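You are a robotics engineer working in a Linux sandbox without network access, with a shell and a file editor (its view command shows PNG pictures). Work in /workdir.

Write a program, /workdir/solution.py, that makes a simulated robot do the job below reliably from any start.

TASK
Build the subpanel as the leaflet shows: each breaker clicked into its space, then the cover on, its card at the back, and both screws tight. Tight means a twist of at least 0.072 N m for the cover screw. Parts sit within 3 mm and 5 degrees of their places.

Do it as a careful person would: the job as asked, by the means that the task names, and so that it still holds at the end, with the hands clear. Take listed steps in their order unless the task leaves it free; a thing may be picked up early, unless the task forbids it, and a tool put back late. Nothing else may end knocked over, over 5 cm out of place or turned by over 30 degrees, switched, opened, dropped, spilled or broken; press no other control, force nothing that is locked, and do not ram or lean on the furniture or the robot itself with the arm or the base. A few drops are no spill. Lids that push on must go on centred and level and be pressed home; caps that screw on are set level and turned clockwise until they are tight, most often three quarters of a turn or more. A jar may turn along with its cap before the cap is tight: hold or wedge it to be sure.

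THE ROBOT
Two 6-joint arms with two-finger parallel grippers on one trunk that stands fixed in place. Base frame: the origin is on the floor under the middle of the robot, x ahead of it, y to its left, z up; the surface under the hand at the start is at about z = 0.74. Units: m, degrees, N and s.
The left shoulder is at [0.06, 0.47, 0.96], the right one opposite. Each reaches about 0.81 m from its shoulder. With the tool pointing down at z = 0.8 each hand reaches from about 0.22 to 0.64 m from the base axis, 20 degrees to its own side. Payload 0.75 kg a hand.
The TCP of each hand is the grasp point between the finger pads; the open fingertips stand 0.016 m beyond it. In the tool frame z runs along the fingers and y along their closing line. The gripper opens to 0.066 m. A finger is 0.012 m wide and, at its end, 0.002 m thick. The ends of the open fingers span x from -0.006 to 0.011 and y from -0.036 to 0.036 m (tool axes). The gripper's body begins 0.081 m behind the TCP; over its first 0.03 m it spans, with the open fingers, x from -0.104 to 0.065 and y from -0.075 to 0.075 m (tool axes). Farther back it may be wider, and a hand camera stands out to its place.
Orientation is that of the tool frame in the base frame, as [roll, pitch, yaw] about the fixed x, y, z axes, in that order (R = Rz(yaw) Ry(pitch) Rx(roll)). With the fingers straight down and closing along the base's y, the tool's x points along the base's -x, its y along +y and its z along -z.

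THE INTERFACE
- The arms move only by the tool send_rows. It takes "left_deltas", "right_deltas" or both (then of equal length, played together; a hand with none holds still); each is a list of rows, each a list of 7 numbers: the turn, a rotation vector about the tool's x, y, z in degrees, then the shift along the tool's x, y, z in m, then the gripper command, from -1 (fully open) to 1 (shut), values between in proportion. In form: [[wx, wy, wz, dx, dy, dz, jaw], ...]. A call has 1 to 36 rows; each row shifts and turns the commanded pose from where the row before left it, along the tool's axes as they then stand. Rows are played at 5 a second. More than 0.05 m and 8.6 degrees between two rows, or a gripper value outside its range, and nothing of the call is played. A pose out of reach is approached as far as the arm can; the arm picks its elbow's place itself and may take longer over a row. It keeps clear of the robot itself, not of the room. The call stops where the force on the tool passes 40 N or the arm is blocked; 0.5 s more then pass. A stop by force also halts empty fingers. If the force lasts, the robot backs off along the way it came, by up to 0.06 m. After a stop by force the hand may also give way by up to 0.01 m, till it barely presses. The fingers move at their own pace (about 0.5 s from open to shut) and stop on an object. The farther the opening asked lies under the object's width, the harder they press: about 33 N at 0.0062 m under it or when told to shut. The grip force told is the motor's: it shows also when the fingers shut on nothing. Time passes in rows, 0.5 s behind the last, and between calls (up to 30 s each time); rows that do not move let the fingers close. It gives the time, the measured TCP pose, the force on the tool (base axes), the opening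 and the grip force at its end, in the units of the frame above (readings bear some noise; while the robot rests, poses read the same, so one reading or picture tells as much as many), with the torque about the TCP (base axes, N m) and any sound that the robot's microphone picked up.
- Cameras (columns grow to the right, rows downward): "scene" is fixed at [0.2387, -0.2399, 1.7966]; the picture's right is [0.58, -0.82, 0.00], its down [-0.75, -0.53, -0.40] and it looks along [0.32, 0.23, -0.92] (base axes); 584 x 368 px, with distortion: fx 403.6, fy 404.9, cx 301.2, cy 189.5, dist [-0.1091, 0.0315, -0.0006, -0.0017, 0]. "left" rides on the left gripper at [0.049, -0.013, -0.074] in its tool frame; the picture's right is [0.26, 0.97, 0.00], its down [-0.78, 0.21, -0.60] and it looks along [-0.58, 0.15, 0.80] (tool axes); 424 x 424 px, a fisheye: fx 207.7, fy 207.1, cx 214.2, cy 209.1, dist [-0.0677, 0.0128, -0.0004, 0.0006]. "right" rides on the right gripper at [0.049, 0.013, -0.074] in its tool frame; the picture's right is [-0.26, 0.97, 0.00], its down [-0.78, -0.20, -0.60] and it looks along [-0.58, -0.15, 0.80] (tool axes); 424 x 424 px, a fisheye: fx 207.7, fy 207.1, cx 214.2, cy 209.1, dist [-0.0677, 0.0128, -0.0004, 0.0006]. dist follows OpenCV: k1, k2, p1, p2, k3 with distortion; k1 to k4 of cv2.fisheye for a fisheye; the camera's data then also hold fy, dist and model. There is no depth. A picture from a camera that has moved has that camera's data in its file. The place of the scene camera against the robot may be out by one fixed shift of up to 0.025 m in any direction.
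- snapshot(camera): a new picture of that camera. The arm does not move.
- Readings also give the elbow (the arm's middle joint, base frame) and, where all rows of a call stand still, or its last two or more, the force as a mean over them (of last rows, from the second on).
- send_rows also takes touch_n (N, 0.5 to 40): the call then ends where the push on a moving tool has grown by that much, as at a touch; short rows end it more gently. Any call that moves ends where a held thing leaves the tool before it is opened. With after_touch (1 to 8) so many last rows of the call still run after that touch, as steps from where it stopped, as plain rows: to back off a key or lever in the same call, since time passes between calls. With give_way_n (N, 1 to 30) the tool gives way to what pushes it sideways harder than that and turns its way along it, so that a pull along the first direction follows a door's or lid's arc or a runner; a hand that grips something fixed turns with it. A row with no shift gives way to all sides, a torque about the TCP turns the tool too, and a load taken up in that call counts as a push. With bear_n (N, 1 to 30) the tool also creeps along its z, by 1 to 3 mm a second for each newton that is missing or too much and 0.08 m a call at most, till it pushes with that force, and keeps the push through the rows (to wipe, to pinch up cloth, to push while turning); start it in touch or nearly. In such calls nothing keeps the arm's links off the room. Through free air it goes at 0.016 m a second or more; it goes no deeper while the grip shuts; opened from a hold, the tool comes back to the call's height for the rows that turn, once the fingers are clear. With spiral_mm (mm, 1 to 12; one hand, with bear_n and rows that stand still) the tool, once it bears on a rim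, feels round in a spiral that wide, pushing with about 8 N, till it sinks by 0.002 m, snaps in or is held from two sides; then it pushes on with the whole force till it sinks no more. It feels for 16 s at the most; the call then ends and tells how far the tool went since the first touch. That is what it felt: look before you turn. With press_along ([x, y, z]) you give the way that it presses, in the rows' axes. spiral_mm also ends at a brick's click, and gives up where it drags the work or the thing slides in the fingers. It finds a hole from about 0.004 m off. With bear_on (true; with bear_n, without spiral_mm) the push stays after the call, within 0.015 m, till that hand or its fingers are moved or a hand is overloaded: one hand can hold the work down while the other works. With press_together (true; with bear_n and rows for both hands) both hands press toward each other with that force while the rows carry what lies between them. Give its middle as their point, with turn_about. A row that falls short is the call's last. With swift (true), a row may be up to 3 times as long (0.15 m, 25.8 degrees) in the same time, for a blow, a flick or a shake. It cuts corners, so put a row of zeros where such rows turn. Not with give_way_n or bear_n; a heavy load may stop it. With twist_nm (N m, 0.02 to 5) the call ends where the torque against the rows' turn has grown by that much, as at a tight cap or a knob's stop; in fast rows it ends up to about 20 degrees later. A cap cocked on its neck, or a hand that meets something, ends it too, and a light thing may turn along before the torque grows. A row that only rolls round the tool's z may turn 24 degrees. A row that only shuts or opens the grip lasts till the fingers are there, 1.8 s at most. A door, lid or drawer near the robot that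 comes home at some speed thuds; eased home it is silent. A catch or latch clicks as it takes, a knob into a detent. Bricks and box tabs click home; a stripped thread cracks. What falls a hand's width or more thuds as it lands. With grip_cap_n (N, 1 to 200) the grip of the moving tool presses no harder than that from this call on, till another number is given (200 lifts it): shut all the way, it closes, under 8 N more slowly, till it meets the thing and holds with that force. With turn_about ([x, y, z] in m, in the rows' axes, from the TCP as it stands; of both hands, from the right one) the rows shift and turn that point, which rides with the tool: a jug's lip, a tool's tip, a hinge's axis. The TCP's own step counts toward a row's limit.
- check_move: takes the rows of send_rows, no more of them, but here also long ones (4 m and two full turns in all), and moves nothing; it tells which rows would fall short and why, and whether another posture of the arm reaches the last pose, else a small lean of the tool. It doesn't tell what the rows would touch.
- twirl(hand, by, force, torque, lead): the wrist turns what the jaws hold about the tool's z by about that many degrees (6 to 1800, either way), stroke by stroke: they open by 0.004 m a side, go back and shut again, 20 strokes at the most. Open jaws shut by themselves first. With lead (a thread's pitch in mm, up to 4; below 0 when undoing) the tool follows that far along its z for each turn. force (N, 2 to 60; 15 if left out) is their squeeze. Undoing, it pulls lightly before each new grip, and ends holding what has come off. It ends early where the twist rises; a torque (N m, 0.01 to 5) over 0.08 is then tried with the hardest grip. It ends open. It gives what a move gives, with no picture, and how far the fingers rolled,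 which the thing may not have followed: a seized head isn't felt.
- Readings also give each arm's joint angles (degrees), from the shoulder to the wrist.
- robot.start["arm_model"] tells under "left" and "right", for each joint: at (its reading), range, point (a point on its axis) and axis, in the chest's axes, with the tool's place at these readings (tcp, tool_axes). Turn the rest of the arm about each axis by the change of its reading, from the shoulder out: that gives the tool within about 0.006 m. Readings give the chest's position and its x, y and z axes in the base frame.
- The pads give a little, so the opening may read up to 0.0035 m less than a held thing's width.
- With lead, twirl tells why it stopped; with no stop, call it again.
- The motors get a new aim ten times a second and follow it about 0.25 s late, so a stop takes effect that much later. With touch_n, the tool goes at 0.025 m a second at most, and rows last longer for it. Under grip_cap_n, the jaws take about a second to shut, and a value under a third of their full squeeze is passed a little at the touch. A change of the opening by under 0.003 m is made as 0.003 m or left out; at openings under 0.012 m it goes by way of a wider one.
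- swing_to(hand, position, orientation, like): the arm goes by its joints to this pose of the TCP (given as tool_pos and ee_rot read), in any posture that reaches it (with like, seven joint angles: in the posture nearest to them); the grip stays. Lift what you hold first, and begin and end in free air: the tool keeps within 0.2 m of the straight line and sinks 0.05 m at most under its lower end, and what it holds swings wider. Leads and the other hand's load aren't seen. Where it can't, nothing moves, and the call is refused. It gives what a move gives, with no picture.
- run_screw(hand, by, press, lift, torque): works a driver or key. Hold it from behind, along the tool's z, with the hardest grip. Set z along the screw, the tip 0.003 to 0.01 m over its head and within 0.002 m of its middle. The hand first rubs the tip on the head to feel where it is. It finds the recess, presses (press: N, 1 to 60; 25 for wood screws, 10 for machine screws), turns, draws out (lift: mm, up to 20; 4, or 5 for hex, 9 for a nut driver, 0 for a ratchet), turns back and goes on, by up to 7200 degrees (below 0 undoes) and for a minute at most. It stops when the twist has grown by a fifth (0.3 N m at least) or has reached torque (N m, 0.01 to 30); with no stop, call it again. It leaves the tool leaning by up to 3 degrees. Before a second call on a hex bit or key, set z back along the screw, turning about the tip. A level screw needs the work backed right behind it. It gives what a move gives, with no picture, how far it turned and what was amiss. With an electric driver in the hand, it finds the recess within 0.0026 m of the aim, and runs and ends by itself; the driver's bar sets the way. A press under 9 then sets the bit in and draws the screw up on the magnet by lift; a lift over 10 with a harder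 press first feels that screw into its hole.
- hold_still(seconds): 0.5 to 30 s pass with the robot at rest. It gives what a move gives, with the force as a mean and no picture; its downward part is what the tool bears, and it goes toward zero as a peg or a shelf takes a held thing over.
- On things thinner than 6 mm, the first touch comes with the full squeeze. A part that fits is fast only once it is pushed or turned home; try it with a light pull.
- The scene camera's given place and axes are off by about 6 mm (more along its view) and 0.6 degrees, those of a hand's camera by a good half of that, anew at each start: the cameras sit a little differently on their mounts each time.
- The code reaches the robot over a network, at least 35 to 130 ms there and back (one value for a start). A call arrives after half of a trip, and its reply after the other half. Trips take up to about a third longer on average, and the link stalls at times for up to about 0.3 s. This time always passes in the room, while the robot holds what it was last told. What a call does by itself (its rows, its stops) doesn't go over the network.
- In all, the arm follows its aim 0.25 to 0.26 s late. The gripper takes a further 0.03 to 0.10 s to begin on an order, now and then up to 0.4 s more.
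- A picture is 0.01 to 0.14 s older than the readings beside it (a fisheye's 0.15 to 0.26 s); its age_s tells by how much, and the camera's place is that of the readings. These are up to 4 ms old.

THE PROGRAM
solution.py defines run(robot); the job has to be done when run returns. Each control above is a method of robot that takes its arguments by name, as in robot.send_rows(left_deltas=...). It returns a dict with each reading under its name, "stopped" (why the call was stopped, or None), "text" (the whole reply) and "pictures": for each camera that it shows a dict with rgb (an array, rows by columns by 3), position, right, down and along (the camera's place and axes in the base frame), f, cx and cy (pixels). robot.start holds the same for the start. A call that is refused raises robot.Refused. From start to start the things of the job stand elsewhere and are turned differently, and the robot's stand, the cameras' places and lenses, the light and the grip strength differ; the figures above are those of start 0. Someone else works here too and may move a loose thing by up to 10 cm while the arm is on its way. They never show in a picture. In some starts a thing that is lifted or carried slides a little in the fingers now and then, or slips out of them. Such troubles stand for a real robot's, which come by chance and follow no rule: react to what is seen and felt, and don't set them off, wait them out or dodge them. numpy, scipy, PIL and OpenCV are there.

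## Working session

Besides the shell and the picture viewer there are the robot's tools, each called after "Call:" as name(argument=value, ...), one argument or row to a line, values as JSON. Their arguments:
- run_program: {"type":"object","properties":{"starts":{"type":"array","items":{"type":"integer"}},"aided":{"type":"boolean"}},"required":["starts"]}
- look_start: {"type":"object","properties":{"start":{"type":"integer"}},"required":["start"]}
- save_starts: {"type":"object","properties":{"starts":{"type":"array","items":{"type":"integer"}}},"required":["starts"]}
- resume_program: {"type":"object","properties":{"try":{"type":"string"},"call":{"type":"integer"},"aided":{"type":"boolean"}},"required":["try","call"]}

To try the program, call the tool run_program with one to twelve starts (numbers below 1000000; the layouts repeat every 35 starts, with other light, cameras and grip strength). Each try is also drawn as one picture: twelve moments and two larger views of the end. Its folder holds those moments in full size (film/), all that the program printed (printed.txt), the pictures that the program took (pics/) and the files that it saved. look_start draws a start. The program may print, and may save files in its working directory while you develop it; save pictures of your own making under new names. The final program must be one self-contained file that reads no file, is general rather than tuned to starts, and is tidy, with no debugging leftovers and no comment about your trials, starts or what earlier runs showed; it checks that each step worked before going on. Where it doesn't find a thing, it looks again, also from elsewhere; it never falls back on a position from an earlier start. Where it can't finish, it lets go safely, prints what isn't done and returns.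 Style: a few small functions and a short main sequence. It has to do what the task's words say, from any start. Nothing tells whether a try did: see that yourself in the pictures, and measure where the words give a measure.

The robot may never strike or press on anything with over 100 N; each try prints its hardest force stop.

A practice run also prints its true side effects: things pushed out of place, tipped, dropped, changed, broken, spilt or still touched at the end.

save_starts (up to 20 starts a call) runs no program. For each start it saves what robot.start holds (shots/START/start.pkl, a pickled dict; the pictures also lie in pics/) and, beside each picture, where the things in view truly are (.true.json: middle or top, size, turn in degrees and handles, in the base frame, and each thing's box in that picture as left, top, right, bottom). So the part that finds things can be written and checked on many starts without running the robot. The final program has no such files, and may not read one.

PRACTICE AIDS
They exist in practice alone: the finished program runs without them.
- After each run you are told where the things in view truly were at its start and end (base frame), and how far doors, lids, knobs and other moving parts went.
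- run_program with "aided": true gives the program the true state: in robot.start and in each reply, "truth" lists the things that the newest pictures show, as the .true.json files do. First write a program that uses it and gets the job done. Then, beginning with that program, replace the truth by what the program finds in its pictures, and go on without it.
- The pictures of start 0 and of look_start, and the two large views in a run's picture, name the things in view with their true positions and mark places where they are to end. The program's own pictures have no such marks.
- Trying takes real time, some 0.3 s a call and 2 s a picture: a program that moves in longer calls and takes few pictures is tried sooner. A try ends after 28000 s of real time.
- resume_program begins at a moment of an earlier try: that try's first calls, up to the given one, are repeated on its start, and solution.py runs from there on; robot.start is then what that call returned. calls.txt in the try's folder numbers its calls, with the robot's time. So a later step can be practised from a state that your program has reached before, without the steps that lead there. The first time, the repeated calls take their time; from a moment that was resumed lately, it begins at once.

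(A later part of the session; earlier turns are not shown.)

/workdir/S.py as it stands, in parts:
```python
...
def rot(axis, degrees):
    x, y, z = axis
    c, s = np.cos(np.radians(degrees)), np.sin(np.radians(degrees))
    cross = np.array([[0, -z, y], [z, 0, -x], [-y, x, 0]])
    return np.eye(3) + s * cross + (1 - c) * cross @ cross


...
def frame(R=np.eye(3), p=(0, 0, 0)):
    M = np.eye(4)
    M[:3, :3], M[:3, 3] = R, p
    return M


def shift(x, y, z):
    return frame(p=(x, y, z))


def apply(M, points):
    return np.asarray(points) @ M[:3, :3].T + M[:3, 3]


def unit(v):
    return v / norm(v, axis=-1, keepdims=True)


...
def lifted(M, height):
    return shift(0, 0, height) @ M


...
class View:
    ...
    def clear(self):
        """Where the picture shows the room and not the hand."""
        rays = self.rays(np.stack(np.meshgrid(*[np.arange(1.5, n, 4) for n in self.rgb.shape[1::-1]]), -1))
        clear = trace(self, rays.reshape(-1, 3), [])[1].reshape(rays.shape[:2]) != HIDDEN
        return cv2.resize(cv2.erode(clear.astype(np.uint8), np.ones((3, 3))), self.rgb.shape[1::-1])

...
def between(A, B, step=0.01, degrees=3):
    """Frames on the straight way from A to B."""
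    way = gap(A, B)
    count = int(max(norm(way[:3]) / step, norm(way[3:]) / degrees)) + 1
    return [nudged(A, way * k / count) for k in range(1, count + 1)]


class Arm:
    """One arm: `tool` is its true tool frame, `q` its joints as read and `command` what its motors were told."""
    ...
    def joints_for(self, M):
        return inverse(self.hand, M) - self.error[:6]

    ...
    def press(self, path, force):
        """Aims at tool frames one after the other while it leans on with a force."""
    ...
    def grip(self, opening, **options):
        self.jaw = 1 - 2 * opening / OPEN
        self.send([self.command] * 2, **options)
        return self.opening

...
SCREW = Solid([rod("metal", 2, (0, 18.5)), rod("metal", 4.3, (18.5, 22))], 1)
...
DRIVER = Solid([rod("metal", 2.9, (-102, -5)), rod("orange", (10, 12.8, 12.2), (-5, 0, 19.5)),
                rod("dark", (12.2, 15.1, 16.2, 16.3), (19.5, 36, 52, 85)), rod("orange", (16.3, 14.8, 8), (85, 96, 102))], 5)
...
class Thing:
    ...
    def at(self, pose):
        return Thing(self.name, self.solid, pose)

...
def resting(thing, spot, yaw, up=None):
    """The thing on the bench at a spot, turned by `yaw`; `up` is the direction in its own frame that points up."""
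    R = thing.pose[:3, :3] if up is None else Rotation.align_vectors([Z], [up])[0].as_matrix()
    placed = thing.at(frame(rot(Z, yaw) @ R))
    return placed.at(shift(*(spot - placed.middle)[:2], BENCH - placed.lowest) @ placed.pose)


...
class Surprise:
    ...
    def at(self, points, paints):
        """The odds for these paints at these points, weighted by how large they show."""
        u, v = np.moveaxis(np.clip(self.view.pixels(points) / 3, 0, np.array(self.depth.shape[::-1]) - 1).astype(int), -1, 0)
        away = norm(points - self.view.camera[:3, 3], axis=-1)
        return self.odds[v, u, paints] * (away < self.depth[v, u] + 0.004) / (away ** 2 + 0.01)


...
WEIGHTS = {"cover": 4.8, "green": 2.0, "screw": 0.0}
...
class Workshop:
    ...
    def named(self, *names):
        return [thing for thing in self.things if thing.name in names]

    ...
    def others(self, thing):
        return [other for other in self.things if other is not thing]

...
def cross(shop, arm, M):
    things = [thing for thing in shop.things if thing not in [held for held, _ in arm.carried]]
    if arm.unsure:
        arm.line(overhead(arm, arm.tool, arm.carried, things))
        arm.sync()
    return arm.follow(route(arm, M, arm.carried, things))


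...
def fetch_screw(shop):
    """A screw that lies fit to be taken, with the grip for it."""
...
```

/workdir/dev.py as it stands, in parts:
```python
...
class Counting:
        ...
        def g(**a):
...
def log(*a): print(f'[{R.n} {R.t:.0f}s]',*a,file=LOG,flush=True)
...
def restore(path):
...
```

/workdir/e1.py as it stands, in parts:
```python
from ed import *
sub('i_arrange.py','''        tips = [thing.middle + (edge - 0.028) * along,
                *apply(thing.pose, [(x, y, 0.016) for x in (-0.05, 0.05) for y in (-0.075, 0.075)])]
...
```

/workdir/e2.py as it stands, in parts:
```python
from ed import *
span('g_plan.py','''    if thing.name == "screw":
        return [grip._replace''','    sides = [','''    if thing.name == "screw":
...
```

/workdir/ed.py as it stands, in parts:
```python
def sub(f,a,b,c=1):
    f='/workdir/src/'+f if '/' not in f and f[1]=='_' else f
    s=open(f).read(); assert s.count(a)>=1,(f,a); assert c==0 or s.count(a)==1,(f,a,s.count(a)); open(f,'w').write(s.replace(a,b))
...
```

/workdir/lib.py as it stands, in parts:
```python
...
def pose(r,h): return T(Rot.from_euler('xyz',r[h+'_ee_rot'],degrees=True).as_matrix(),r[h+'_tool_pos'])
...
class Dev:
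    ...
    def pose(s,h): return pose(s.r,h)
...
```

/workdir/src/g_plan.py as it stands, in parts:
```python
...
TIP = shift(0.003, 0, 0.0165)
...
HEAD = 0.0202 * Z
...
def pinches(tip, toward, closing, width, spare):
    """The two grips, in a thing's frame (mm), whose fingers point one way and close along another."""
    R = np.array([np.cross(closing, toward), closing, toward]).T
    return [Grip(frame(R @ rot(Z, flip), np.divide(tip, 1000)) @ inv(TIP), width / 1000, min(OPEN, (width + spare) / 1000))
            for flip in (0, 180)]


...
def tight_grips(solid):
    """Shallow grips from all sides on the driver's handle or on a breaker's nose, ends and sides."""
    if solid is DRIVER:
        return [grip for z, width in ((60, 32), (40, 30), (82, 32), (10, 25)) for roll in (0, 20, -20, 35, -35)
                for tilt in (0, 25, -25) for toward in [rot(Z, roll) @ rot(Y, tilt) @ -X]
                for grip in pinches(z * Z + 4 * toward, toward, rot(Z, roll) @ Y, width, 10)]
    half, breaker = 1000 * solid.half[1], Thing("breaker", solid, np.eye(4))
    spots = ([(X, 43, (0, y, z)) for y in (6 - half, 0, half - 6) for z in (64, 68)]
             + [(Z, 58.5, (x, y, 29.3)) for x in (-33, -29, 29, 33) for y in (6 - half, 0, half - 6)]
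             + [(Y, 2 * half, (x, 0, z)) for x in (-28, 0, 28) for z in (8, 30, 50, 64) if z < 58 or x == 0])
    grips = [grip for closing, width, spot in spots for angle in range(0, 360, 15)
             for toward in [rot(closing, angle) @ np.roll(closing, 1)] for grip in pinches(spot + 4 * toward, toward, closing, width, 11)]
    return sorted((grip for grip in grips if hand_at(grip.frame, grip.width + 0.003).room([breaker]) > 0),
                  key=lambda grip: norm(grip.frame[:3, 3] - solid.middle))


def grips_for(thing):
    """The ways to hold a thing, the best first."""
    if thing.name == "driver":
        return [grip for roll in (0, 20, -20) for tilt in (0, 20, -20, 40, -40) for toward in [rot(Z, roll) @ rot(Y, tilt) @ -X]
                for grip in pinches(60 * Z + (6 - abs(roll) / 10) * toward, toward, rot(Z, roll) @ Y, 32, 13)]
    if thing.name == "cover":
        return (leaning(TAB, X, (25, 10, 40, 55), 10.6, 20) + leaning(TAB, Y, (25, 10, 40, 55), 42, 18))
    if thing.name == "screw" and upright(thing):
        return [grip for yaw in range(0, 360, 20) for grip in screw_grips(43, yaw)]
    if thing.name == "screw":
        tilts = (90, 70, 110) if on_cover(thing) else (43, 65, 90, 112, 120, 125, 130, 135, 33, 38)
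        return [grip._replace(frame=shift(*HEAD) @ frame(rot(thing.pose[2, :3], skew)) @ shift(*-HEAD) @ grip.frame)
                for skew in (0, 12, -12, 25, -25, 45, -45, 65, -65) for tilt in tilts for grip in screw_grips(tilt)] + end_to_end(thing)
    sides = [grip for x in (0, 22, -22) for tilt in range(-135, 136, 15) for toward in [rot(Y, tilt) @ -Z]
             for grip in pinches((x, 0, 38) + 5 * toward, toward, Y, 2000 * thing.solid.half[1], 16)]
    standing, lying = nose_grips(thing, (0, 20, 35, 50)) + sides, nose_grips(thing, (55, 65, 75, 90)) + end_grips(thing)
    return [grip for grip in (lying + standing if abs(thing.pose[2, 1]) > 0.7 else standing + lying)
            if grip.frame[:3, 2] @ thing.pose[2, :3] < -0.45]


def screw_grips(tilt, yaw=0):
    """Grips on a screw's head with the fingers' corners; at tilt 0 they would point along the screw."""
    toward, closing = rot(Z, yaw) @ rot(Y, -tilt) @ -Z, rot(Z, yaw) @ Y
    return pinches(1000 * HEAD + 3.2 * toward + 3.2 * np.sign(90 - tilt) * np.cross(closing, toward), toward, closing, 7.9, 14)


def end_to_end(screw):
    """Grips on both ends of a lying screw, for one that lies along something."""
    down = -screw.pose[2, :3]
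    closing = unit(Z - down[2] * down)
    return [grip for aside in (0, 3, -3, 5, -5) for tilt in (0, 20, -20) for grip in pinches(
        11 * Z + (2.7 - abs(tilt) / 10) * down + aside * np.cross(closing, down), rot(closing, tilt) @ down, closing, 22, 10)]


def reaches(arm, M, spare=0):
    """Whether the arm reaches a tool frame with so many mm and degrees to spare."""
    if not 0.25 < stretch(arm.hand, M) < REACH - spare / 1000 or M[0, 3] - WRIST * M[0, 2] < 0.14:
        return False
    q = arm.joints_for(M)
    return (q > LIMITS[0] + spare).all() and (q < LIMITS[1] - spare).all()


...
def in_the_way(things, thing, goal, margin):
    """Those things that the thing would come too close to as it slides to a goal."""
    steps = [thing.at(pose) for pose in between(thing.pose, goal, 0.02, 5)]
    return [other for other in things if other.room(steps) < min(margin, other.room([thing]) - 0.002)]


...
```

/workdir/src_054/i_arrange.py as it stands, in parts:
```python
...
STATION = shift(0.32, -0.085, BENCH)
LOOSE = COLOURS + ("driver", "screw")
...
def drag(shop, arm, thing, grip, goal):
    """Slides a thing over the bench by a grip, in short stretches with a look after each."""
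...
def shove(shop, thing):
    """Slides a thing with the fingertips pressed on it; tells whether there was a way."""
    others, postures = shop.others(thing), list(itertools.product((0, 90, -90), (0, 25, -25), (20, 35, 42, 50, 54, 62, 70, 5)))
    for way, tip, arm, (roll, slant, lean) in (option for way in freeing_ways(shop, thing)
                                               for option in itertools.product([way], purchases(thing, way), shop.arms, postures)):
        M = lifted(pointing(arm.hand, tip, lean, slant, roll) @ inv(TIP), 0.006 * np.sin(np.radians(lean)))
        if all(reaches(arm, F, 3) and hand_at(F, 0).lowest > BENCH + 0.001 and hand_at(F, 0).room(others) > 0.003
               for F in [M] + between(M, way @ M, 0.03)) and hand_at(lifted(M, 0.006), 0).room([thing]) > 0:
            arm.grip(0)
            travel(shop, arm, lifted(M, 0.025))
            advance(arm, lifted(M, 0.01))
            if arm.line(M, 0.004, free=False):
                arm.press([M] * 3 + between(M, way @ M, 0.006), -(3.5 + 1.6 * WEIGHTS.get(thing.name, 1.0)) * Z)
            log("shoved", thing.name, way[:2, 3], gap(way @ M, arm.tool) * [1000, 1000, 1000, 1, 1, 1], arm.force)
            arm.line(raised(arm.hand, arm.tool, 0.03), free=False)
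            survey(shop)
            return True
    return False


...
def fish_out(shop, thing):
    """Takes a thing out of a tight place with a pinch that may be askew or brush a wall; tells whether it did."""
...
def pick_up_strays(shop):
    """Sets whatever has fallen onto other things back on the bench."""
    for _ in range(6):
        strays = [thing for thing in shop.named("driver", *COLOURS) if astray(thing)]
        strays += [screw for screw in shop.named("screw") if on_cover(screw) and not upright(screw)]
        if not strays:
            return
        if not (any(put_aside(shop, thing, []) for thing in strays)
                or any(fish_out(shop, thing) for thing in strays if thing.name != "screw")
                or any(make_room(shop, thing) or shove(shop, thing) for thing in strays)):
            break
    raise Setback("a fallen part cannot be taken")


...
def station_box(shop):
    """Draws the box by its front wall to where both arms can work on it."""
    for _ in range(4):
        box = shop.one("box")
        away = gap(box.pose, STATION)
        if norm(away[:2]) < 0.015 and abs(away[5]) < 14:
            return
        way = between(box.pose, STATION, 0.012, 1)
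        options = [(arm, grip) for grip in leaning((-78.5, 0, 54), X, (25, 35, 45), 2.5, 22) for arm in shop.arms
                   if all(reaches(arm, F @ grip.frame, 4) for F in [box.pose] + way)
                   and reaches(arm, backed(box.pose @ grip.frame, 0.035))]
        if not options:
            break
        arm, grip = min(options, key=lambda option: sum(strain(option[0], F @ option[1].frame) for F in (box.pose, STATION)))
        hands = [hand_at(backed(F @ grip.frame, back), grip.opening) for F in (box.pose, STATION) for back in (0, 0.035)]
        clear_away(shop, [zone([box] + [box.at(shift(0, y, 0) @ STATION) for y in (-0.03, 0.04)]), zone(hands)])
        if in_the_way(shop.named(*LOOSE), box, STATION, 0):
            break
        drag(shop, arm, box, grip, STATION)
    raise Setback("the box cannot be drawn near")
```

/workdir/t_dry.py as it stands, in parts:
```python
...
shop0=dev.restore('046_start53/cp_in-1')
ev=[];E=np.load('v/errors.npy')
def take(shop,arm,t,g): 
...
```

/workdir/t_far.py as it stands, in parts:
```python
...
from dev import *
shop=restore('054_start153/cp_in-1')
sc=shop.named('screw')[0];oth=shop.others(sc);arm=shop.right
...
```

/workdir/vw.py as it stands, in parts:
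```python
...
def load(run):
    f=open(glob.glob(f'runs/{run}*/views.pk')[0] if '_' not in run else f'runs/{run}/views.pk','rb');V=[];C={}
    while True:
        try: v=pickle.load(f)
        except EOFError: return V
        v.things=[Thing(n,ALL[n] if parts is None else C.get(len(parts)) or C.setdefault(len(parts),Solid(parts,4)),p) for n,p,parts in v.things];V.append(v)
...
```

```bash
cd /workdir && export OMP_NUM_THREADS=1; python3 - <<'E'
from ed import *
sub('g_plan.py',"""        return [grip._replace(frame=shift(*HEAD) @ frame(rot(thing.pose[2, :3], skew)) @ shift(*-HEAD) @ grip.frame)
                for skew in (0, 12, -12, 25, -25, 45, -45, 65, -65) for tilt in tilts for grip in screw_grips(tilt)] + end_to_end(thing)
""","""        up = thing.pose[2, :3]
        grips = [grip._replace(frame=shift(*HEAD) @ frame(rot(up, skew)) @ shift(*-HEAD) @ grip.frame)
                 for skew in (0, 12, -12, 25, -25, 45, -45, 65, -65) for tilt in tilts for grip in screw_grips(tilt)]
        on_shank = [grip._replace(frame=shift(*-0.014 * unit(Z - up[2] * up)) @ grip.frame) for grip in grips]
        return grips + end_to_end(thing) + on_shank
""")
sub('g_plan.py',"for aside in (0, 3, -3, 5, -5) for tilt in (0, 20, -20) for grip in pinches(\n        11 * Z + (2.7 - abs(tilt) / 10) * down + aside * np.cross(closing, down), rot(closing, tilt) @ down, closing, 22, 10)]",
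 "for aside in (0, 3, -3, 5, -5) for tilt in (0, 20, -20, 44, -44, 49, -49) for grip in pinches(\n        11 * Z + (2.7 - 6 * abs(np.sin(np.radians(tilt)))) * down + aside * np.cross(closing, down),\n        rot(closing, tilt) @ down, closing, 22, 10)]")
sub('g_plan.py','''    if solid is DRIVER:
''','''    if solid is SCREW:
        return []
    if solid is DRIVER:
''')
sub('i_arrange.py',"""        if in_the_way(shop.named(*LOOSE), box, STATION, 0):
            break
        drag(shop, arm, box, grip, STATION)
""","""        blocking = in_the_way(shop.named(*LOOSE), box, STATION, 0)
        if not blocking:
            drag(shop, arm, box, grip, STATION)
        elif not any(fish_out(shop, thing) or shove(shop, thing) for thing in blocking):
            break
""")
sub('i_arrange.py',"""any(fish_out(shop, thing) for thing in strays if thing.name != "screw")""","any(fish_out(shop, thing) for thing in strays)")
sub('i_arrange.py',"""(0, 25, -25), (20, 35, 42, 50, 54, 62, 70, 5)""","""(0, 25, -25, 12, -12), (20, 35, 42, 46, 50, 54, 62, 70, 5)""")
sub('i_arrange.py',"if all(reaches(arm, F, 3) and hand_at","if all(reaches(arm, F, 1) and hand_at")
sub('i_arrange.py',"""                arm.press([M] * 3 + between(M, way @ M, 0.006), -(3.5 + 1.6 * WEIGHTS.get(thing.name, 1.0)) * Z)""",
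"""                path = [lifted(F, -0.002) for F in [M] * 3 + between(M, way @ M, 0.006)]
                arm.press(path, -(3.5 + 1.6 * WEIGHTS.get(thing.name, 1.0)) * Z)""")
E
python3 build.py; cat > t_far2.py <<'E'
import dev,S,sys,time
from dev import *
shop=restore('054_start153/cp_in-1')
sc0=shop.named('screw')[0];base=shop.others(sc0);ev=[];E=np.load('v/errors.npy')
def take(shop,arm,t,g):
    M=t.pose@g.frame;ev.append(f"{np.degrees(np.arcsin(abs(M[:3,1]@t.pose[:3,2]))):.0f}z{apply(g.frame@TIP,np.zeros(3))[2]*1000:.0f}q{arm.joints_for(M)[1]:.0f}");return g
def put(shop,arm,t,g,p): t.pose=p.pose
S.take,S.put=take,put
class Done(Exception): pass
def trav(*a): raise Done
S.travel=trav;S.Arm.grip=lambda *a:0
rng=np.random.default_rng(0)
for k in range(4):
    res=[];t0=time.time()
    for yaw in [None]*3+list(range(0,360,30)):
        shop.right.error[:6]=E[rng.integers(len(E))]
        sc=sc0.at(shift(*rng.normal(0,.002,2),0)@sc0.pose) if yaw is None else resting(Thing('screw',SCREW,frame(rot(Y,82))),sc0.middle+rng.normal(0,.002,3),yaw)
        shop.things=[t.at(t.pose) for t in base]+[sc];ev.clear()
        try: S.fetch_screw(shop);res.append('+'.join(ev) or '-')
        except Setback: res.append('X')
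        except Done: res.append('shove')
    print(*res,round(time.time()-t0),flush=True)
E
python3 t_far2.py; python3 - <<'E'
import re
for i,l in enumerate(open('/workdir/runs/054_start153/log.txt')):
    if 'surveyed' in l:
        print(l[:14],re.findall(r"\('(screw)', array\(\[([^\]]*)",l))
E
```

```text
12z11q68 12z11q68 shove 12z11q69 0z11q69 25z10q68 X 82z11q68 44z17q67 12z16q67 0z16q67 25z16q68 64z18q68 82z11q69 X 9
12z11q68 12z11q68 12z11q68 12z11q68 0z11q68 25z10q68 64z8q69 82z11q68 44z17q68 12z16q69 0z16q67 25z16q69 shove 82z11q68 44z10q68 3
12z11q69 12z11q68 12z11q68 12z11q69 0z11q69 25z10q68 shove 82z11q69 44z17q67 12z16q67 0z16q67 44z17q68 64z18q69 82z11q68 44z10q68 3
12z11q69 0z11q69 12z11q68 12z11q68 0z11q69 25z10q69 64z8q69 82z11q69 44z17q68 12z16q67 0z16q66 25z16q68 64z18q68 82z11q69 44z10q68 1
[121 253s] sur [('screw', ' 0.493, -0.347,  0.744')]
[544 1049s] su [('screw', ' 0.721, -0.205,  0.744'), ('screw', ' 0.493, -0.347,  0.744')]
[705 1347s] su [('screw', ' 0.721, -0.205,  0.744'), ('screw', ' 0.493, -0.347,  0.744')]
[1096 2168s] s [('screw', ' 0.732, -0.179,  0.744'), ('screw', ' 0.497, -0.345,  0.744')]
[1328 2698s] s [('screw', ' 0.732, -0.179,  0.744')]
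[1416 2878s] s [('screw', ' 0.732, -0.179,  0.744')]
[1505 3063s] s [('screw', ' 0.732, -0.179,  0.744')]
[1593 3246s] s [('screw', ' 0.732, -0.179,  0.744')]
[1681 3426s] s [('screw', ' 0.733, -0.179,  0.744')]
[1769 3607s] s [('screw', ' 0.732, -0.179,  0.744')]
[1857 3789s] s [('screw', ' 0.732, -0.179,  0.744')]
[1946 3975s] s [('screw', ' 0.732, -0.179,  0.744')]
[2035 4160s] s [('screw', ' 0.732, -0.179,  0.744')]
[2123 4342s] s [('screw', ' 0.732, -0.178,  0.744')]
[2212 4527s] s [('screw', ' 0.732, -0.179,  0.744')]
[2300 4710s] s [('screw', ' 0.732, -0.179,  0.744')]
```

```bash
cd /workdir && cat src/c_calib.py src/e_fit.py src/k_cover.py; grep -n -E "(^|[^.a-z_])(note|log|keep|checkpoint)\(" src/*.py | cut -c1-110
```

```text
# ---------------------------------------------------------------- calibration on the bench's grain

AREA = (0.22, 0.90, -0.72, 0.62)


def wooden(rgb):
    r, g, b = np.moveaxis(cv2.GaussianBlur(rgb, (0, 0), 1.0).astype(np.float32) + 1, -1, 0)
    return (r > 1.2 * b) & (g > 1.1 * b) & (r < 1.6 * g) & (r > 35)


def grain(view, cell):
    """The bench as this view shows it from above: fine contrast, and where that is bare wood."""
    points = grid(*AREA, cell).astype(np.float32)
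    uv = view.pixels(points)
    rgb = sample(view.rgb, uv, cv2.INTER_CUBIC)
    away = points - view.camera[:3, 3]
    near = np.hypot(away[..., 0], away[..., 1]) < -1.5 * away[..., 2]
    wood = cv2.morphologyEx(wooden(rgb).astype(np.uint8), cv2.MORPH_CLOSE, np.ones((5, 5)))
    wood &= near & (norm(uv - view.centre, axis=-1) < 203)
    wood = cv2.erode(wood, np.ones((7, 7))).astype(np.float32)
    grey = np.log(rgb.sum(-1, dtype=np.float32) + 20)
    smooth = cv2.GaussianBlur(grey * wood, (0, 0), 4) / (cv2.GaussianBlur(wood, (0, 0), 4) + 1e-3)
    return (cv2.GaussianBlur(grey, (0, 0), 0.8) - smooth) * wood, wood


def matched_patches(first, second, reach, step, half=18):
    """Yields a patch's cell in the first map, its cell in the second and the match's weight."""
    edge = half + reach
    both = cv2.blur(first[1] * second[1], (2 * half, 2 * half))
    for i, j in np.argwhere(both[edge:-edge:step, edge:-edge:step] > 0.8) * step + edge:
        score = cv2.matchTemplate(second[0][i - edge:i + edge + 1, j - edge:j + edge + 1],
                                  first[0][i - half:i + half + 1, j - half:j + half + 1],
                                  cv2.TM_CCORR_NORMED)
        a, b = np.unravel_index(score.argmax(), score.shape)
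        if score[a, b] < 0.6 or min(a, b) == 0 or max(a, b) == 2 * reach:
            continue
        n = score[a - 1:a + 2, b - 1:b + 2].astype(float)
        mixed = (n[0, 2] + n[2, 0] - n[2, 2] - n[0, 0]) / 4
        bend = np.array([[2 * n[1, 1] - n[2, 1] - n[0, 1], mixed], [mixed, 2 * n[1, 1] - n[1, 2] - n[1, 0]]])
        sharp, axes = np.linalg.eigh(bend)
        if sharp[0] > 1e-4:
            fine = np.linalg.solve(bend, [n[2, 1] - n[0, 1], n[1, 2] - n[1, 0]]) / 2
            if norm(fine) < 2:
                yield (i, j), fine + (i + a - reach, j + b - reach), (axes * np.sqrt(sharp / 0.1)).T


def grain_matches(views, cell, reach, step):
    """Pairs of rays, in their cameras' axes, that meet on the bench."""
    maps = [grain(view, cell) for view in views]
    found = []
    for i, j in itertools.combinations(range(len(views)), 2):
        for a, b, weight in matched_patches(maps[i], maps[j], reach, step):
            ends = [np.array([AREA[0] + u * cell, AREA[2] + v * cell, BENCH]) for u, v in (a, b)]
            found.append((i, j, apply(inv(views[i].camera), ends[0]), apply(inv(views[j].camera), ends[1]),
                          weight / cell))
    return [np.array(column) for column in zip(*found)]


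def bench_hits(cameras, rays):
    """Where rays meet the bench, and how that moves with a camera's shift and turn."""
    d = np.einsum("nij,nj->ni", cameras[:, :3, :3], rays)
    v = d * ((BENCH - cameras[:, 2, 3]) / d[:, 2])[:, None]
    slide = np.eye(3) - d[:, :, None] / d[:, 2, None, None] * Z
    swing = np.radians(np.cross(np.eye(3), v[:, None, :]).transpose(0, 2, 1))
    return (cameras[:, :3, 3] + v)[:, :2], np.concatenate([slide, slide @ swing], 2)[:, :2]


def posed(view, mount, error):
    """Sets a view's frames from six joint offsets and the mount's shift and turn."""
    view.tool = forward(view.hand, view.q + error[:6])
    view.camera = view.tool @ nudged(mount, error[6:])
    return view.camera


def fit_errors(views, mounts, errors, matches, spread):
    """Refines both arms' errors; each view may also stray a little on its own."""
    first, second, rays1, rays2, weight = matches
    count = 24 + 6 * len(views)
    expected = np.r_[np.tile([3.0] * 6 + [0.003] * 3 + [0.4] * 3, 2),
                     np.tile([0.0003] * 3 + [0.08] * 3, len(views))]
    x = np.r_[errors["left"], errors["right"], np.zeros(count - 24)]
    for tolerance in spread * np.array([10, 7, 5, 3, 2, 1.5, 1, 1, 1]):
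        cameras, chain = [], np.zeros((len(views), 6, count))
        for n, view in enumerate(views):
            at = 12 * HANDS.index(view.hand)
            camera = posed(view, mounts[view.hand], x[at:at + 12])
            for k, step in enumerate(np.eye(12) * 1e-4):
                chain[n, :, at + k] = gap(camera, posed(view, mounts[view.hand], x[at:at + 12] + step)) * 1e4
            chain[n, :, 24 + 6 * n:30 + 6 * n] = np.eye(6)
            cameras.append(nudged(camera, x[24 + 6 * n:30 + 6 * n]))
        cameras = np.array(cameras)
        (p1, move1), (p2, move2) = bench_hits(cameras[first], rays1), bench_hits(cameras[second], rays2)
        miss = np.einsum("nij,nj->ni", weight, p1 - p2)
        trust = 1 / (1 + (miss ** 2).sum(1) / tolerance ** 2) / tolerance
        J = (weight @ (move1 @ chain[first] - move2 @ chain[second]) * trust[:, None, None]).reshape(-1, count)
        x -= np.linalg.solve(J.T @ J + np.diag(expected ** -2.0),
                             J.T @ (miss * trust[:, None]).ravel() + x / expected ** 2)
    errors.update(left=x[:12], right=x[12:24])
    agreeing = norm(miss, axis=1) < 2 * spread
    return np.bincount(np.r_[first[agreeing], second[agreeing]], minlength=len(views))


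def calibrate(views, mounts, errors):
    """Finds the joint offsets and camera mounts; returns each view's count of agreeing matches."""
    for cell, reach, step, spread in ((0.002, 24, 16, 1), (0.002, 8, 16, 0.5), (0.00125, 4, 24, 0.4)):
        for view in views:
            posed(view, mounts[view.hand], errors[view.hand])
        support = fit_errors(views, mounts, errors, grain_matches(views, cell, reach, step), spread)
    for view in views:
        posed(view, mounts[view.hand], errors[view.hand])
    return support



# ---------------------------------------------------------------- fitting shapes to pictures

TONE = np.array([[1 / 3, 1 / 3, 1 / 3], [2, 0, -2], [-1, 2, -1]], np.float32).T
ON_BENCH = np.array([0.02, 0.02, 0.0004, 0.3, 0.3, 20])
LYING = np.array([0.003, 0.003, 1e-5, 0.01, 0.01, 10])
IN_HAND = np.array([0.004, 0.0008, 0.004, 1, 8, 1])


def tone(rgb):
    """Log brightness and two log colour contrasts."""
    return np.log(np.asarray(rgb, np.float32) + 20) @ TONE


TONES = tone(list(PAINTS.values()) + [(0, 0, 0)])


def trace(view, rays, things):
    """Depth, paint and owner (-1: the bench) of what these rays of a view should meet."""
    eye = view.camera[:3, 3]
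    depth = (BENCH - eye[2]) / np.minimum(rays[:, 2], -1e-3)
    x, y, _ = (eye + rays * depth[:, None]).T
    paint = np.where((x > 0.18) & (x < 1.1) & (y > -0.85) & (y < 0.75), PAINT["wood"], HIDDEN)
    owner = np.full(len(rays), -1)
    for number, thing in enumerate(things + [Thing("hand", fingers(round(view.opening * 1000)), view.tool)]):
        near = np.flatnonzero(norm(np.cross(rays, thing.middle - eye), axis=1) < thing.solid.radius)
        if len(near):
            t, hit = thing.solid.cast(apply(inv(thing.pose), eye), rays[near] @ thing.pose[:3, :3])
            first = t < depth[near]
            depth[near[first]], paint[near[first]], owner[near[first]] = t[first], hit[first], number
    paint[(rays @ view.camera[:3, 2] < 0.53) | (rays @ view.tool[:3, 2] < 0.25)] = HIDDEN
    return depth, paint, owner


def outline(thing, view, others):
    """The thing's edge points where the paint changes in this view: points, normals in the picture, contrasts."""
    points, tangents = apply(thing.pose, thing.solid.points), thing.solid.tangents @ thing.pose[:3, :3].T
    away = points - view.camera[:3, 3]
    across = np.cross(unit(away), tangents)
    (d1, p1, o1), (d2, p2, o2) = (trace(view, unit(away + s * unit(across)), [thing] + others) for s in (1e-4, -1e-4))
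    keep = (p1 != p2) & (np.maximum(p1, p2) < HIDDEN) & (abs(np.minimum(d1, d2) - norm(away, axis=1)) < 0.002)
    keep &= ((o1 == 0) | (o2 == 0)) & (norm(across, axis=1) > 0.3) & ~(np.isin(p1, MURKY) & np.isin(p2, MURKY))
    uv = view.pixels(points[keep])
    along = unit(view.pixels(points[keep] + 1e-4 * tangents[keep]) - uv)
    side = view.pixels(points[keep] + 1e-4 * across[keep]) - uv
    return points[keep], unit(side - along * (side * along).sum(1, keepdims=True)), (TONES[p1] - TONES[p2])[keep]


def edge_strength(view, uv, normals, contrasts, offsets):
    """How much of the expected contrast shows at each offset along each normal."""
    steps = np.arange(offsets[0] - 3, offsets[-1] + 3.1, 0.5)
    profile = sample(view.tones, uv[:, None] + steps[:, None] * normals[:, None])
    profile = np.einsum("nkc,nc->nk", profile, contrasts) / ((contrasts ** 2).sum(1, keepdims=True) + 0.05)
    kernel = (steps[:, None] - offsets) * np.exp(-(steps[:, None] - offsets) ** 2 / 2)
    return np.clip(profile @ (2.6 * kernel / abs(kernel).sum(0)), 0, 1.5)


def refine(thing, views, others=(), loose=ON_BENCH, about=None, reach=(10, 4, 3)):
    """Moves a thing's pose till its edges lie on those in the views; gives the share of them that was found."""
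    about = shift(*thing.middle) if about is None else about
    start, x, found = inv(about) @ thing.pose, np.zeros(6), np.zeros(1)
    others = [other for other in others if other is not thing]
    for pixels in reach:
        offsets, strength, J = np.arange(-pixels, pixels + 0.1, 0.5), [], []
        for view in views:
            points, normals, contrasts = outline(thing, view, others)
            if len(points) > 3:
                uv, own = view.pixels(points), apply(inv(thing.pose), points)
                strength.append(edge_strength(view, uv, normals, contrasts, offsets))
                moved = [view.pixels(apply(about @ nudged(np.eye(4), x + d) @ start, own)) for d in np.eye(6) * 1e-4]
                J.append(((moved - uv) * normals).sum(2).T * 1e4)
        if not J:
            return 0.0
        strength, J, dx = np.vstack(strength) ** 2, np.vstack(J), np.zeros(6)
        for width in np.geomspace(pixels / 2, 1, 14):
            belief = strength * np.exp(-((offsets - (J @ dx)[:, None]) / width) ** 2 / 2)
            found = belief.sum(1) / (belief.sum(1) + 0.4)
            weighted = J.T * found * min(1, 60 / len(J)) / width ** 2 * 4
            dx = np.linalg.solve(weighted @ J + np.diag(loose ** -2.0),
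                                 weighted @ (belief @ offsets / (belief.sum(1) + 1e-9)) - x / loose ** 2)
        x = x + dx
        thing.pose = about @ nudged(np.eye(4), x) @ start
    return found.mean()


# ---------------------------------------------------------------- the cover

HANGING = np.array([0.005, 0.005, 0.005, 3, 3, 3])
LEVEL = (1000, 1000, 0, 0.8, 0.8, 1.5)
STANDING = np.array([0.005, 0.005, 0.002, 0.5, 0.5, 3])


def light_enough(shop, cover):
    """Whether the cover lies so near the left shoulder that this can lift it."""
    return norm((cover.middle - SHOULDER["left"])[:2]) < 0.54 or cover.middle[2] > BENCH + 0.025


def lid_grip(shop, cover, others, margin=0.003):
    """A grip with which the left hand can both take the cover and set it on the box, or None."""
    arm, seat = shop.left, shop.one("box").pose @ LID
    for grip in leaning(TAB, X, (40, 30), 10.6, 20) if light_enough(shop, cover) else ():
        M = seat @ grip.frame
        if (M[1, 2] < 0 and reaches(arm, M, 5) and reaches(arm, lifted(M, 0.04), 5)
                and reaches(arm, cover.pose @ grip.frame, 1000 * margin) and can_grip(arm, cover, grip, others, margin)):
            return grip
    return None


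def slide_cover(shop, cover):
    """Slides the cover by its tab toward the left shoulder; tells whether there was a way."""
    arm, others = shop.left, shop.others(cover)
    for spot, grip in itertools.product(((0.47, 0.28), (0.5, 0.36), (0.45, 0.22), (0.54, 0.3)), grips_for(cover)):
        goal = resting(cover, np.r_[spot, 0], 0)
        if (can_grip(arm, cover, grip, others) and can_grip(arm, goal, grip, others, 0.01)
                and not in_the_way(others, cover, goal.pose, 0.01)):
            drag(shop, arm, cover, grip, goal.pose)
            return True
    return False


def fetch_cover(shop):
    """Brings the cover to where it can be lifted onto the box; gives it with the grip for that."""
    for _ in range(8):
        cover = shop.one("cover")
        grip = lid_grip(shop, cover, shop.others(cover))
        if grip:
            return cover, grip
        if light_enough(shop, cover):
            moved = move(shop, cover, [Z], lid_grip, home={"left": (0.44, 0.3), "right": (0.5, 0)})
        else:
            moved = slide_cover(shop, cover)
        if not (moved or make_room(shop, cover) or shove(shop, cover)):
            break
    raise Setback("the cover cannot be taken")


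def watch_box(shop):
    """Leaves the right hand where its camera sees the box, clear of the cover and the left hand to come."""
    arm, box = shop.right, shop.one("box")
    seat = box.pose @ LID
    coming = [Thing("cover", COVER, lifted(seat, height) @ shift(0, -0.02, 0)) for height in (0, 0.04, 0.08)]
    M = next((M for M in vantages(arm, apply(seat, (0, -0.06, 0)), 0.21, shop.things + coming)
              if apply(inv(seat), hand_at(M, OPEN).middle)[1] < -0.2), None)
    if M is None:
        raise Setback("the box cannot be watched")
    arm.grip(OPEN)
    travel(shop, arm, M)
    arm.rest()
    arm.parked = True
    confirm(shop, arm.look(), box, STANDING, ONE_SPACE_OFF)


def watched(shop, cover, grip):
    """The grip on the cover as both cameras show it."""
    arm = shop.left
    held_as(shop, arm, arm.look(), cover, grip)
    view, before = shop.right.look(), cover.pose
    match = refine(cover, [view], shop.things + [hand_at(arm.tool, arm.opening)], HANGING, reach=(16, 6, 3))
    note(shop, view, cover, "watched", match, before)
    log("  off", gap(shop.one("box").pose @ LID, cover.pose) * [1000, 1000, 1000, 1, 1, 1])
    if match < 0.3:
        raise Setback("the cover is not seen over the box")
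    return grip._replace(frame=inv(cover.pose) @ arm.tool)


def off_seat(shop, cover):
    """How far the cover's worst corner is from its place on the box."""
    return abs(apply(inv(shop.one("box").pose @ LID) @ cover.pose, COVER.corners) - COVER.corners).max()


def lower_cover(shop, cover, grip):
    """Taps the held cover on the box till it drops over the rim and the breakers; tells whether it did."""
    arm, seat = shop.left, shop.one("box").pose @ LID
    advance(arm, lifted(seat @ watched(shop, cover, grip).frame, 0.032))
    for x, y in np.vstack([NUDGES[:1], NUDGES]):
        point = inv(watched(shop, cover, grip).frame)
        M = arm.above(seat @ shift(x, y, 0.009) @ inv(point), -0.006, point)
        slack = arm.aim(M, (0.026, 0.018, 0.012), point, LEVEL)
        for height in (0.004, 0, -0.004):
            arm.dip(height + gap(arm.tool @ point, M @ point)[2], slack, point)
            log("  tap", height, gap(seat, arm.tool @ point) * [1000, 1000, 1000, 1, 1, 1], arm.force)
            if gap(M @ point, arm.tool @ point)[2] > height + 0.0035:
                break
        watched(shop, cover, grip)
        if off_seat(shop, cover) < 0.0045:
            return True
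        arm.dip(0.016, point=point)
    return False


def seated(shop, cover):
    """Whether a close look shows the cover down on the box at all four corners."""
    box = shop.one("box")
    if off_seat(shop, cover) > 0.012:
        return False
    views = look_round(shop, apply(box.pose, (0, 0, 0.07)), 0.2, 3)
    box.pose = levelled(box.pose, BENCH)
    for thing, loose in ((cover, HANGING), (box, SEEN_BEFORE), (cover, HANGING)):
        match = refine(thing, views, shop.things, loose)
    for view in views:
        note(shop, view, cover, "seated", match, box.pose @ LID)
    return match > 0.3 and off_seat(shop, cover) < 0.0035


def put_cover_on(shop):
    for _ in range(4):
        if seated(shop, shop.one("cover")):
            return build_in(shop, shop.one("cover"), LID)
        station_box(shop)
        cover, grip = fetch_cover(shop)
        watch_box(shop)
        take(shop, shop.left, cover, grip)
        travel(shop, shop.left, lifted(shop.one("box").pose @ LID @ grip.frame, 0.055), [(cover, grip)])
        if not lower_cover(shop, cover, grip):
            break
        let_go(shop.left, grip)
    raise Setback("the cover does not go down on the box")
src/b_arm.py:91:                log("REFUSED", refusal)
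src/b_arm.py:148:            log("aimed", (aside @ gap(M @ point, self.tool @ point)).round(1), round(1000 * g
src/b_arm.py:161:            log("   steady", (1000 * J[:, :2] @ steps).round(1), steps.round(2), round(1000 *
src/f_hunt.py:87:    log("search", scores.round())
src/h_act.py:106:        note(shop, view, screw, "inspect", match, before)
src/h_act.py:122:                note(shop, view, best[1], "hunt", best[0])
src/h_act.py:132:        note(shop, view, screw, "on cover", match)
src/h_act.py:166:    keep(views, shop)
src/h_act.py:167:    log("surveyed", *[(t.name, t.middle.round(3)) for t in shop.things])
src/h_act.py:180:    note(shop, view, thing, "confirm", best[0], before)
src/h_act.py:200:    note(shop, view, thing, "held", match, before)
src/h_act.py:208:        log("blocked", gap(arm.tool, M) * [1000, 1000, 1000, 1, 1, 1], arm.force)
src/h_act.py:232:        log("   touch", depth, arm.force, round(1000 * gap(screw.pose @ grip.frame, arm.tool)
src/h_act.py:239:    note(shop, arm.look(), screw, "pinched", arm.opening)
src/h_act.py:253:    note(shop, None, thing, "taken", arm.opening, arm.tool @ inv(grip.frame))
src/h_act.py:312:            log("SETBACK", setback)
src/i_arrange.py:46:            log("drag lead", lead, arm.force)
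src/i_arrange.py:93:            log("shoved", thing.name, way[:2, 3], gap(way @ M, arm.tool) * [1000, 1000, 10
src/j_breakers.py:33:        log(f"press {force}", arm.force, (gap(M, arm.tool) * [1000, 1000, 1000, 1, 1, 1])
src/j_breakers.py:48:        note(shop, None, breaker, f"down {height}", arm.force, M @ inv(grip.frame), arm.t
src/k_cover.py:76:    note(shop, view, cover, "watched", match, before)
src/k_cover.py:77:    log("  off", gap(shop.one("box").pose @ LID, cover.pose) * [1000, 1000, 1000, 1, 1, 1])
src/k_cover.py:98:            log("  tap", height, gap(seat, arm.tool @ point) * [1000, 1000, 1000, 1, 1, 1], 
src/k_cover.py:118:        note(shop, view, cover, "seated", match, box.pose @ LID)
src/l_screws.py:23:    log("facing", min(options), arm.joints_for(box.pose @ hole(side) @ frame(rot(Z, min(opt
src/l_screws.py:69:    log("  feel", *T, len(rubs))
src/l_screws.py:88:    note(shop, arm.look(), screw.at(box.pose @ hole(side) @ shift(0, 0, -0.011)), "entered"
src/l_screws.py:115:    log("twirl", a.round(1), arm.opening, angle and round(angle), (gap(M, arm.tool)[:3] * 
src/l_screws.py:146:    note(shop, arm.look(), Thing("screw", SCREW, box.pose @ hole(side) @ shift(0, 0, -0.01
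src/m_driver.py:27:        log("pushed", gap(box.pose @ way @ grip.frame, arm.tool) * [1000, 1000, 1000, 1, 1,
src/m_driver.py:111:        note(shop, view, driver.at(arm.tool @ inv(grip.frame)), "side")
src/m_driver.py:116:    log("circle", circle * 1000, (turns @ circle - offsets) * 1000, "length", length * 100
src/m_driver.py:173:        log("  set", (np.array(heights[3:]) * 1000).round(1), (((self.arm.tool @ self.poin
src/m_driver.py:189:        log("  turn", *T, "unwound", round(arm.q[5] - start), round(arm.twist, 2), arm.ope
src/m_driver.py:203:    log("laid", gap(path[-1], arm.tool) * [1000, 1000, 1000, 1, 1, 1], arm.force)
src/m_driver.py:242:            checkpoint(shop, f"in{side}")
src/m_driver.py:247:    checkpoint(shop, "down")
src/n_main.py:16:        checkpoint(shop, number)
src/z_dev.py:4:def note(*a): pass
src/z_dev.py:5:def log(*a): pass
src/z_dev.py:6:def checkpoint(*a): pass
src/z_dev.py:7:def keep(*a): pass
```

```bash
cd /workdir && grep -c "fallen part cannot" runs/05*/log.txt | grep -v ":0"; for f in runs/05[2-4]*/log.txt; do grep -h SETBACK $f | sed 's/.*SETBACK //'; done | sort | uniq -c | sort -rn
```

```text
     43 the right arm was stopped on its way
     25 no screw can be taken
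     10 the screw is not in the fingers
      9 the left arm was stopped on its way
      8 the red is not where it was
      7 the screw is not in its hole
      7 something is in the right hand's way
      5 the driver is not in the fingers
      4 the box cannot be drawn near
      4 the blue is not in the fingers
      2 the box is not where it was
      1 the driver is not where it was
      1 the cover is not where it was
      1 the blue is not where it was
```

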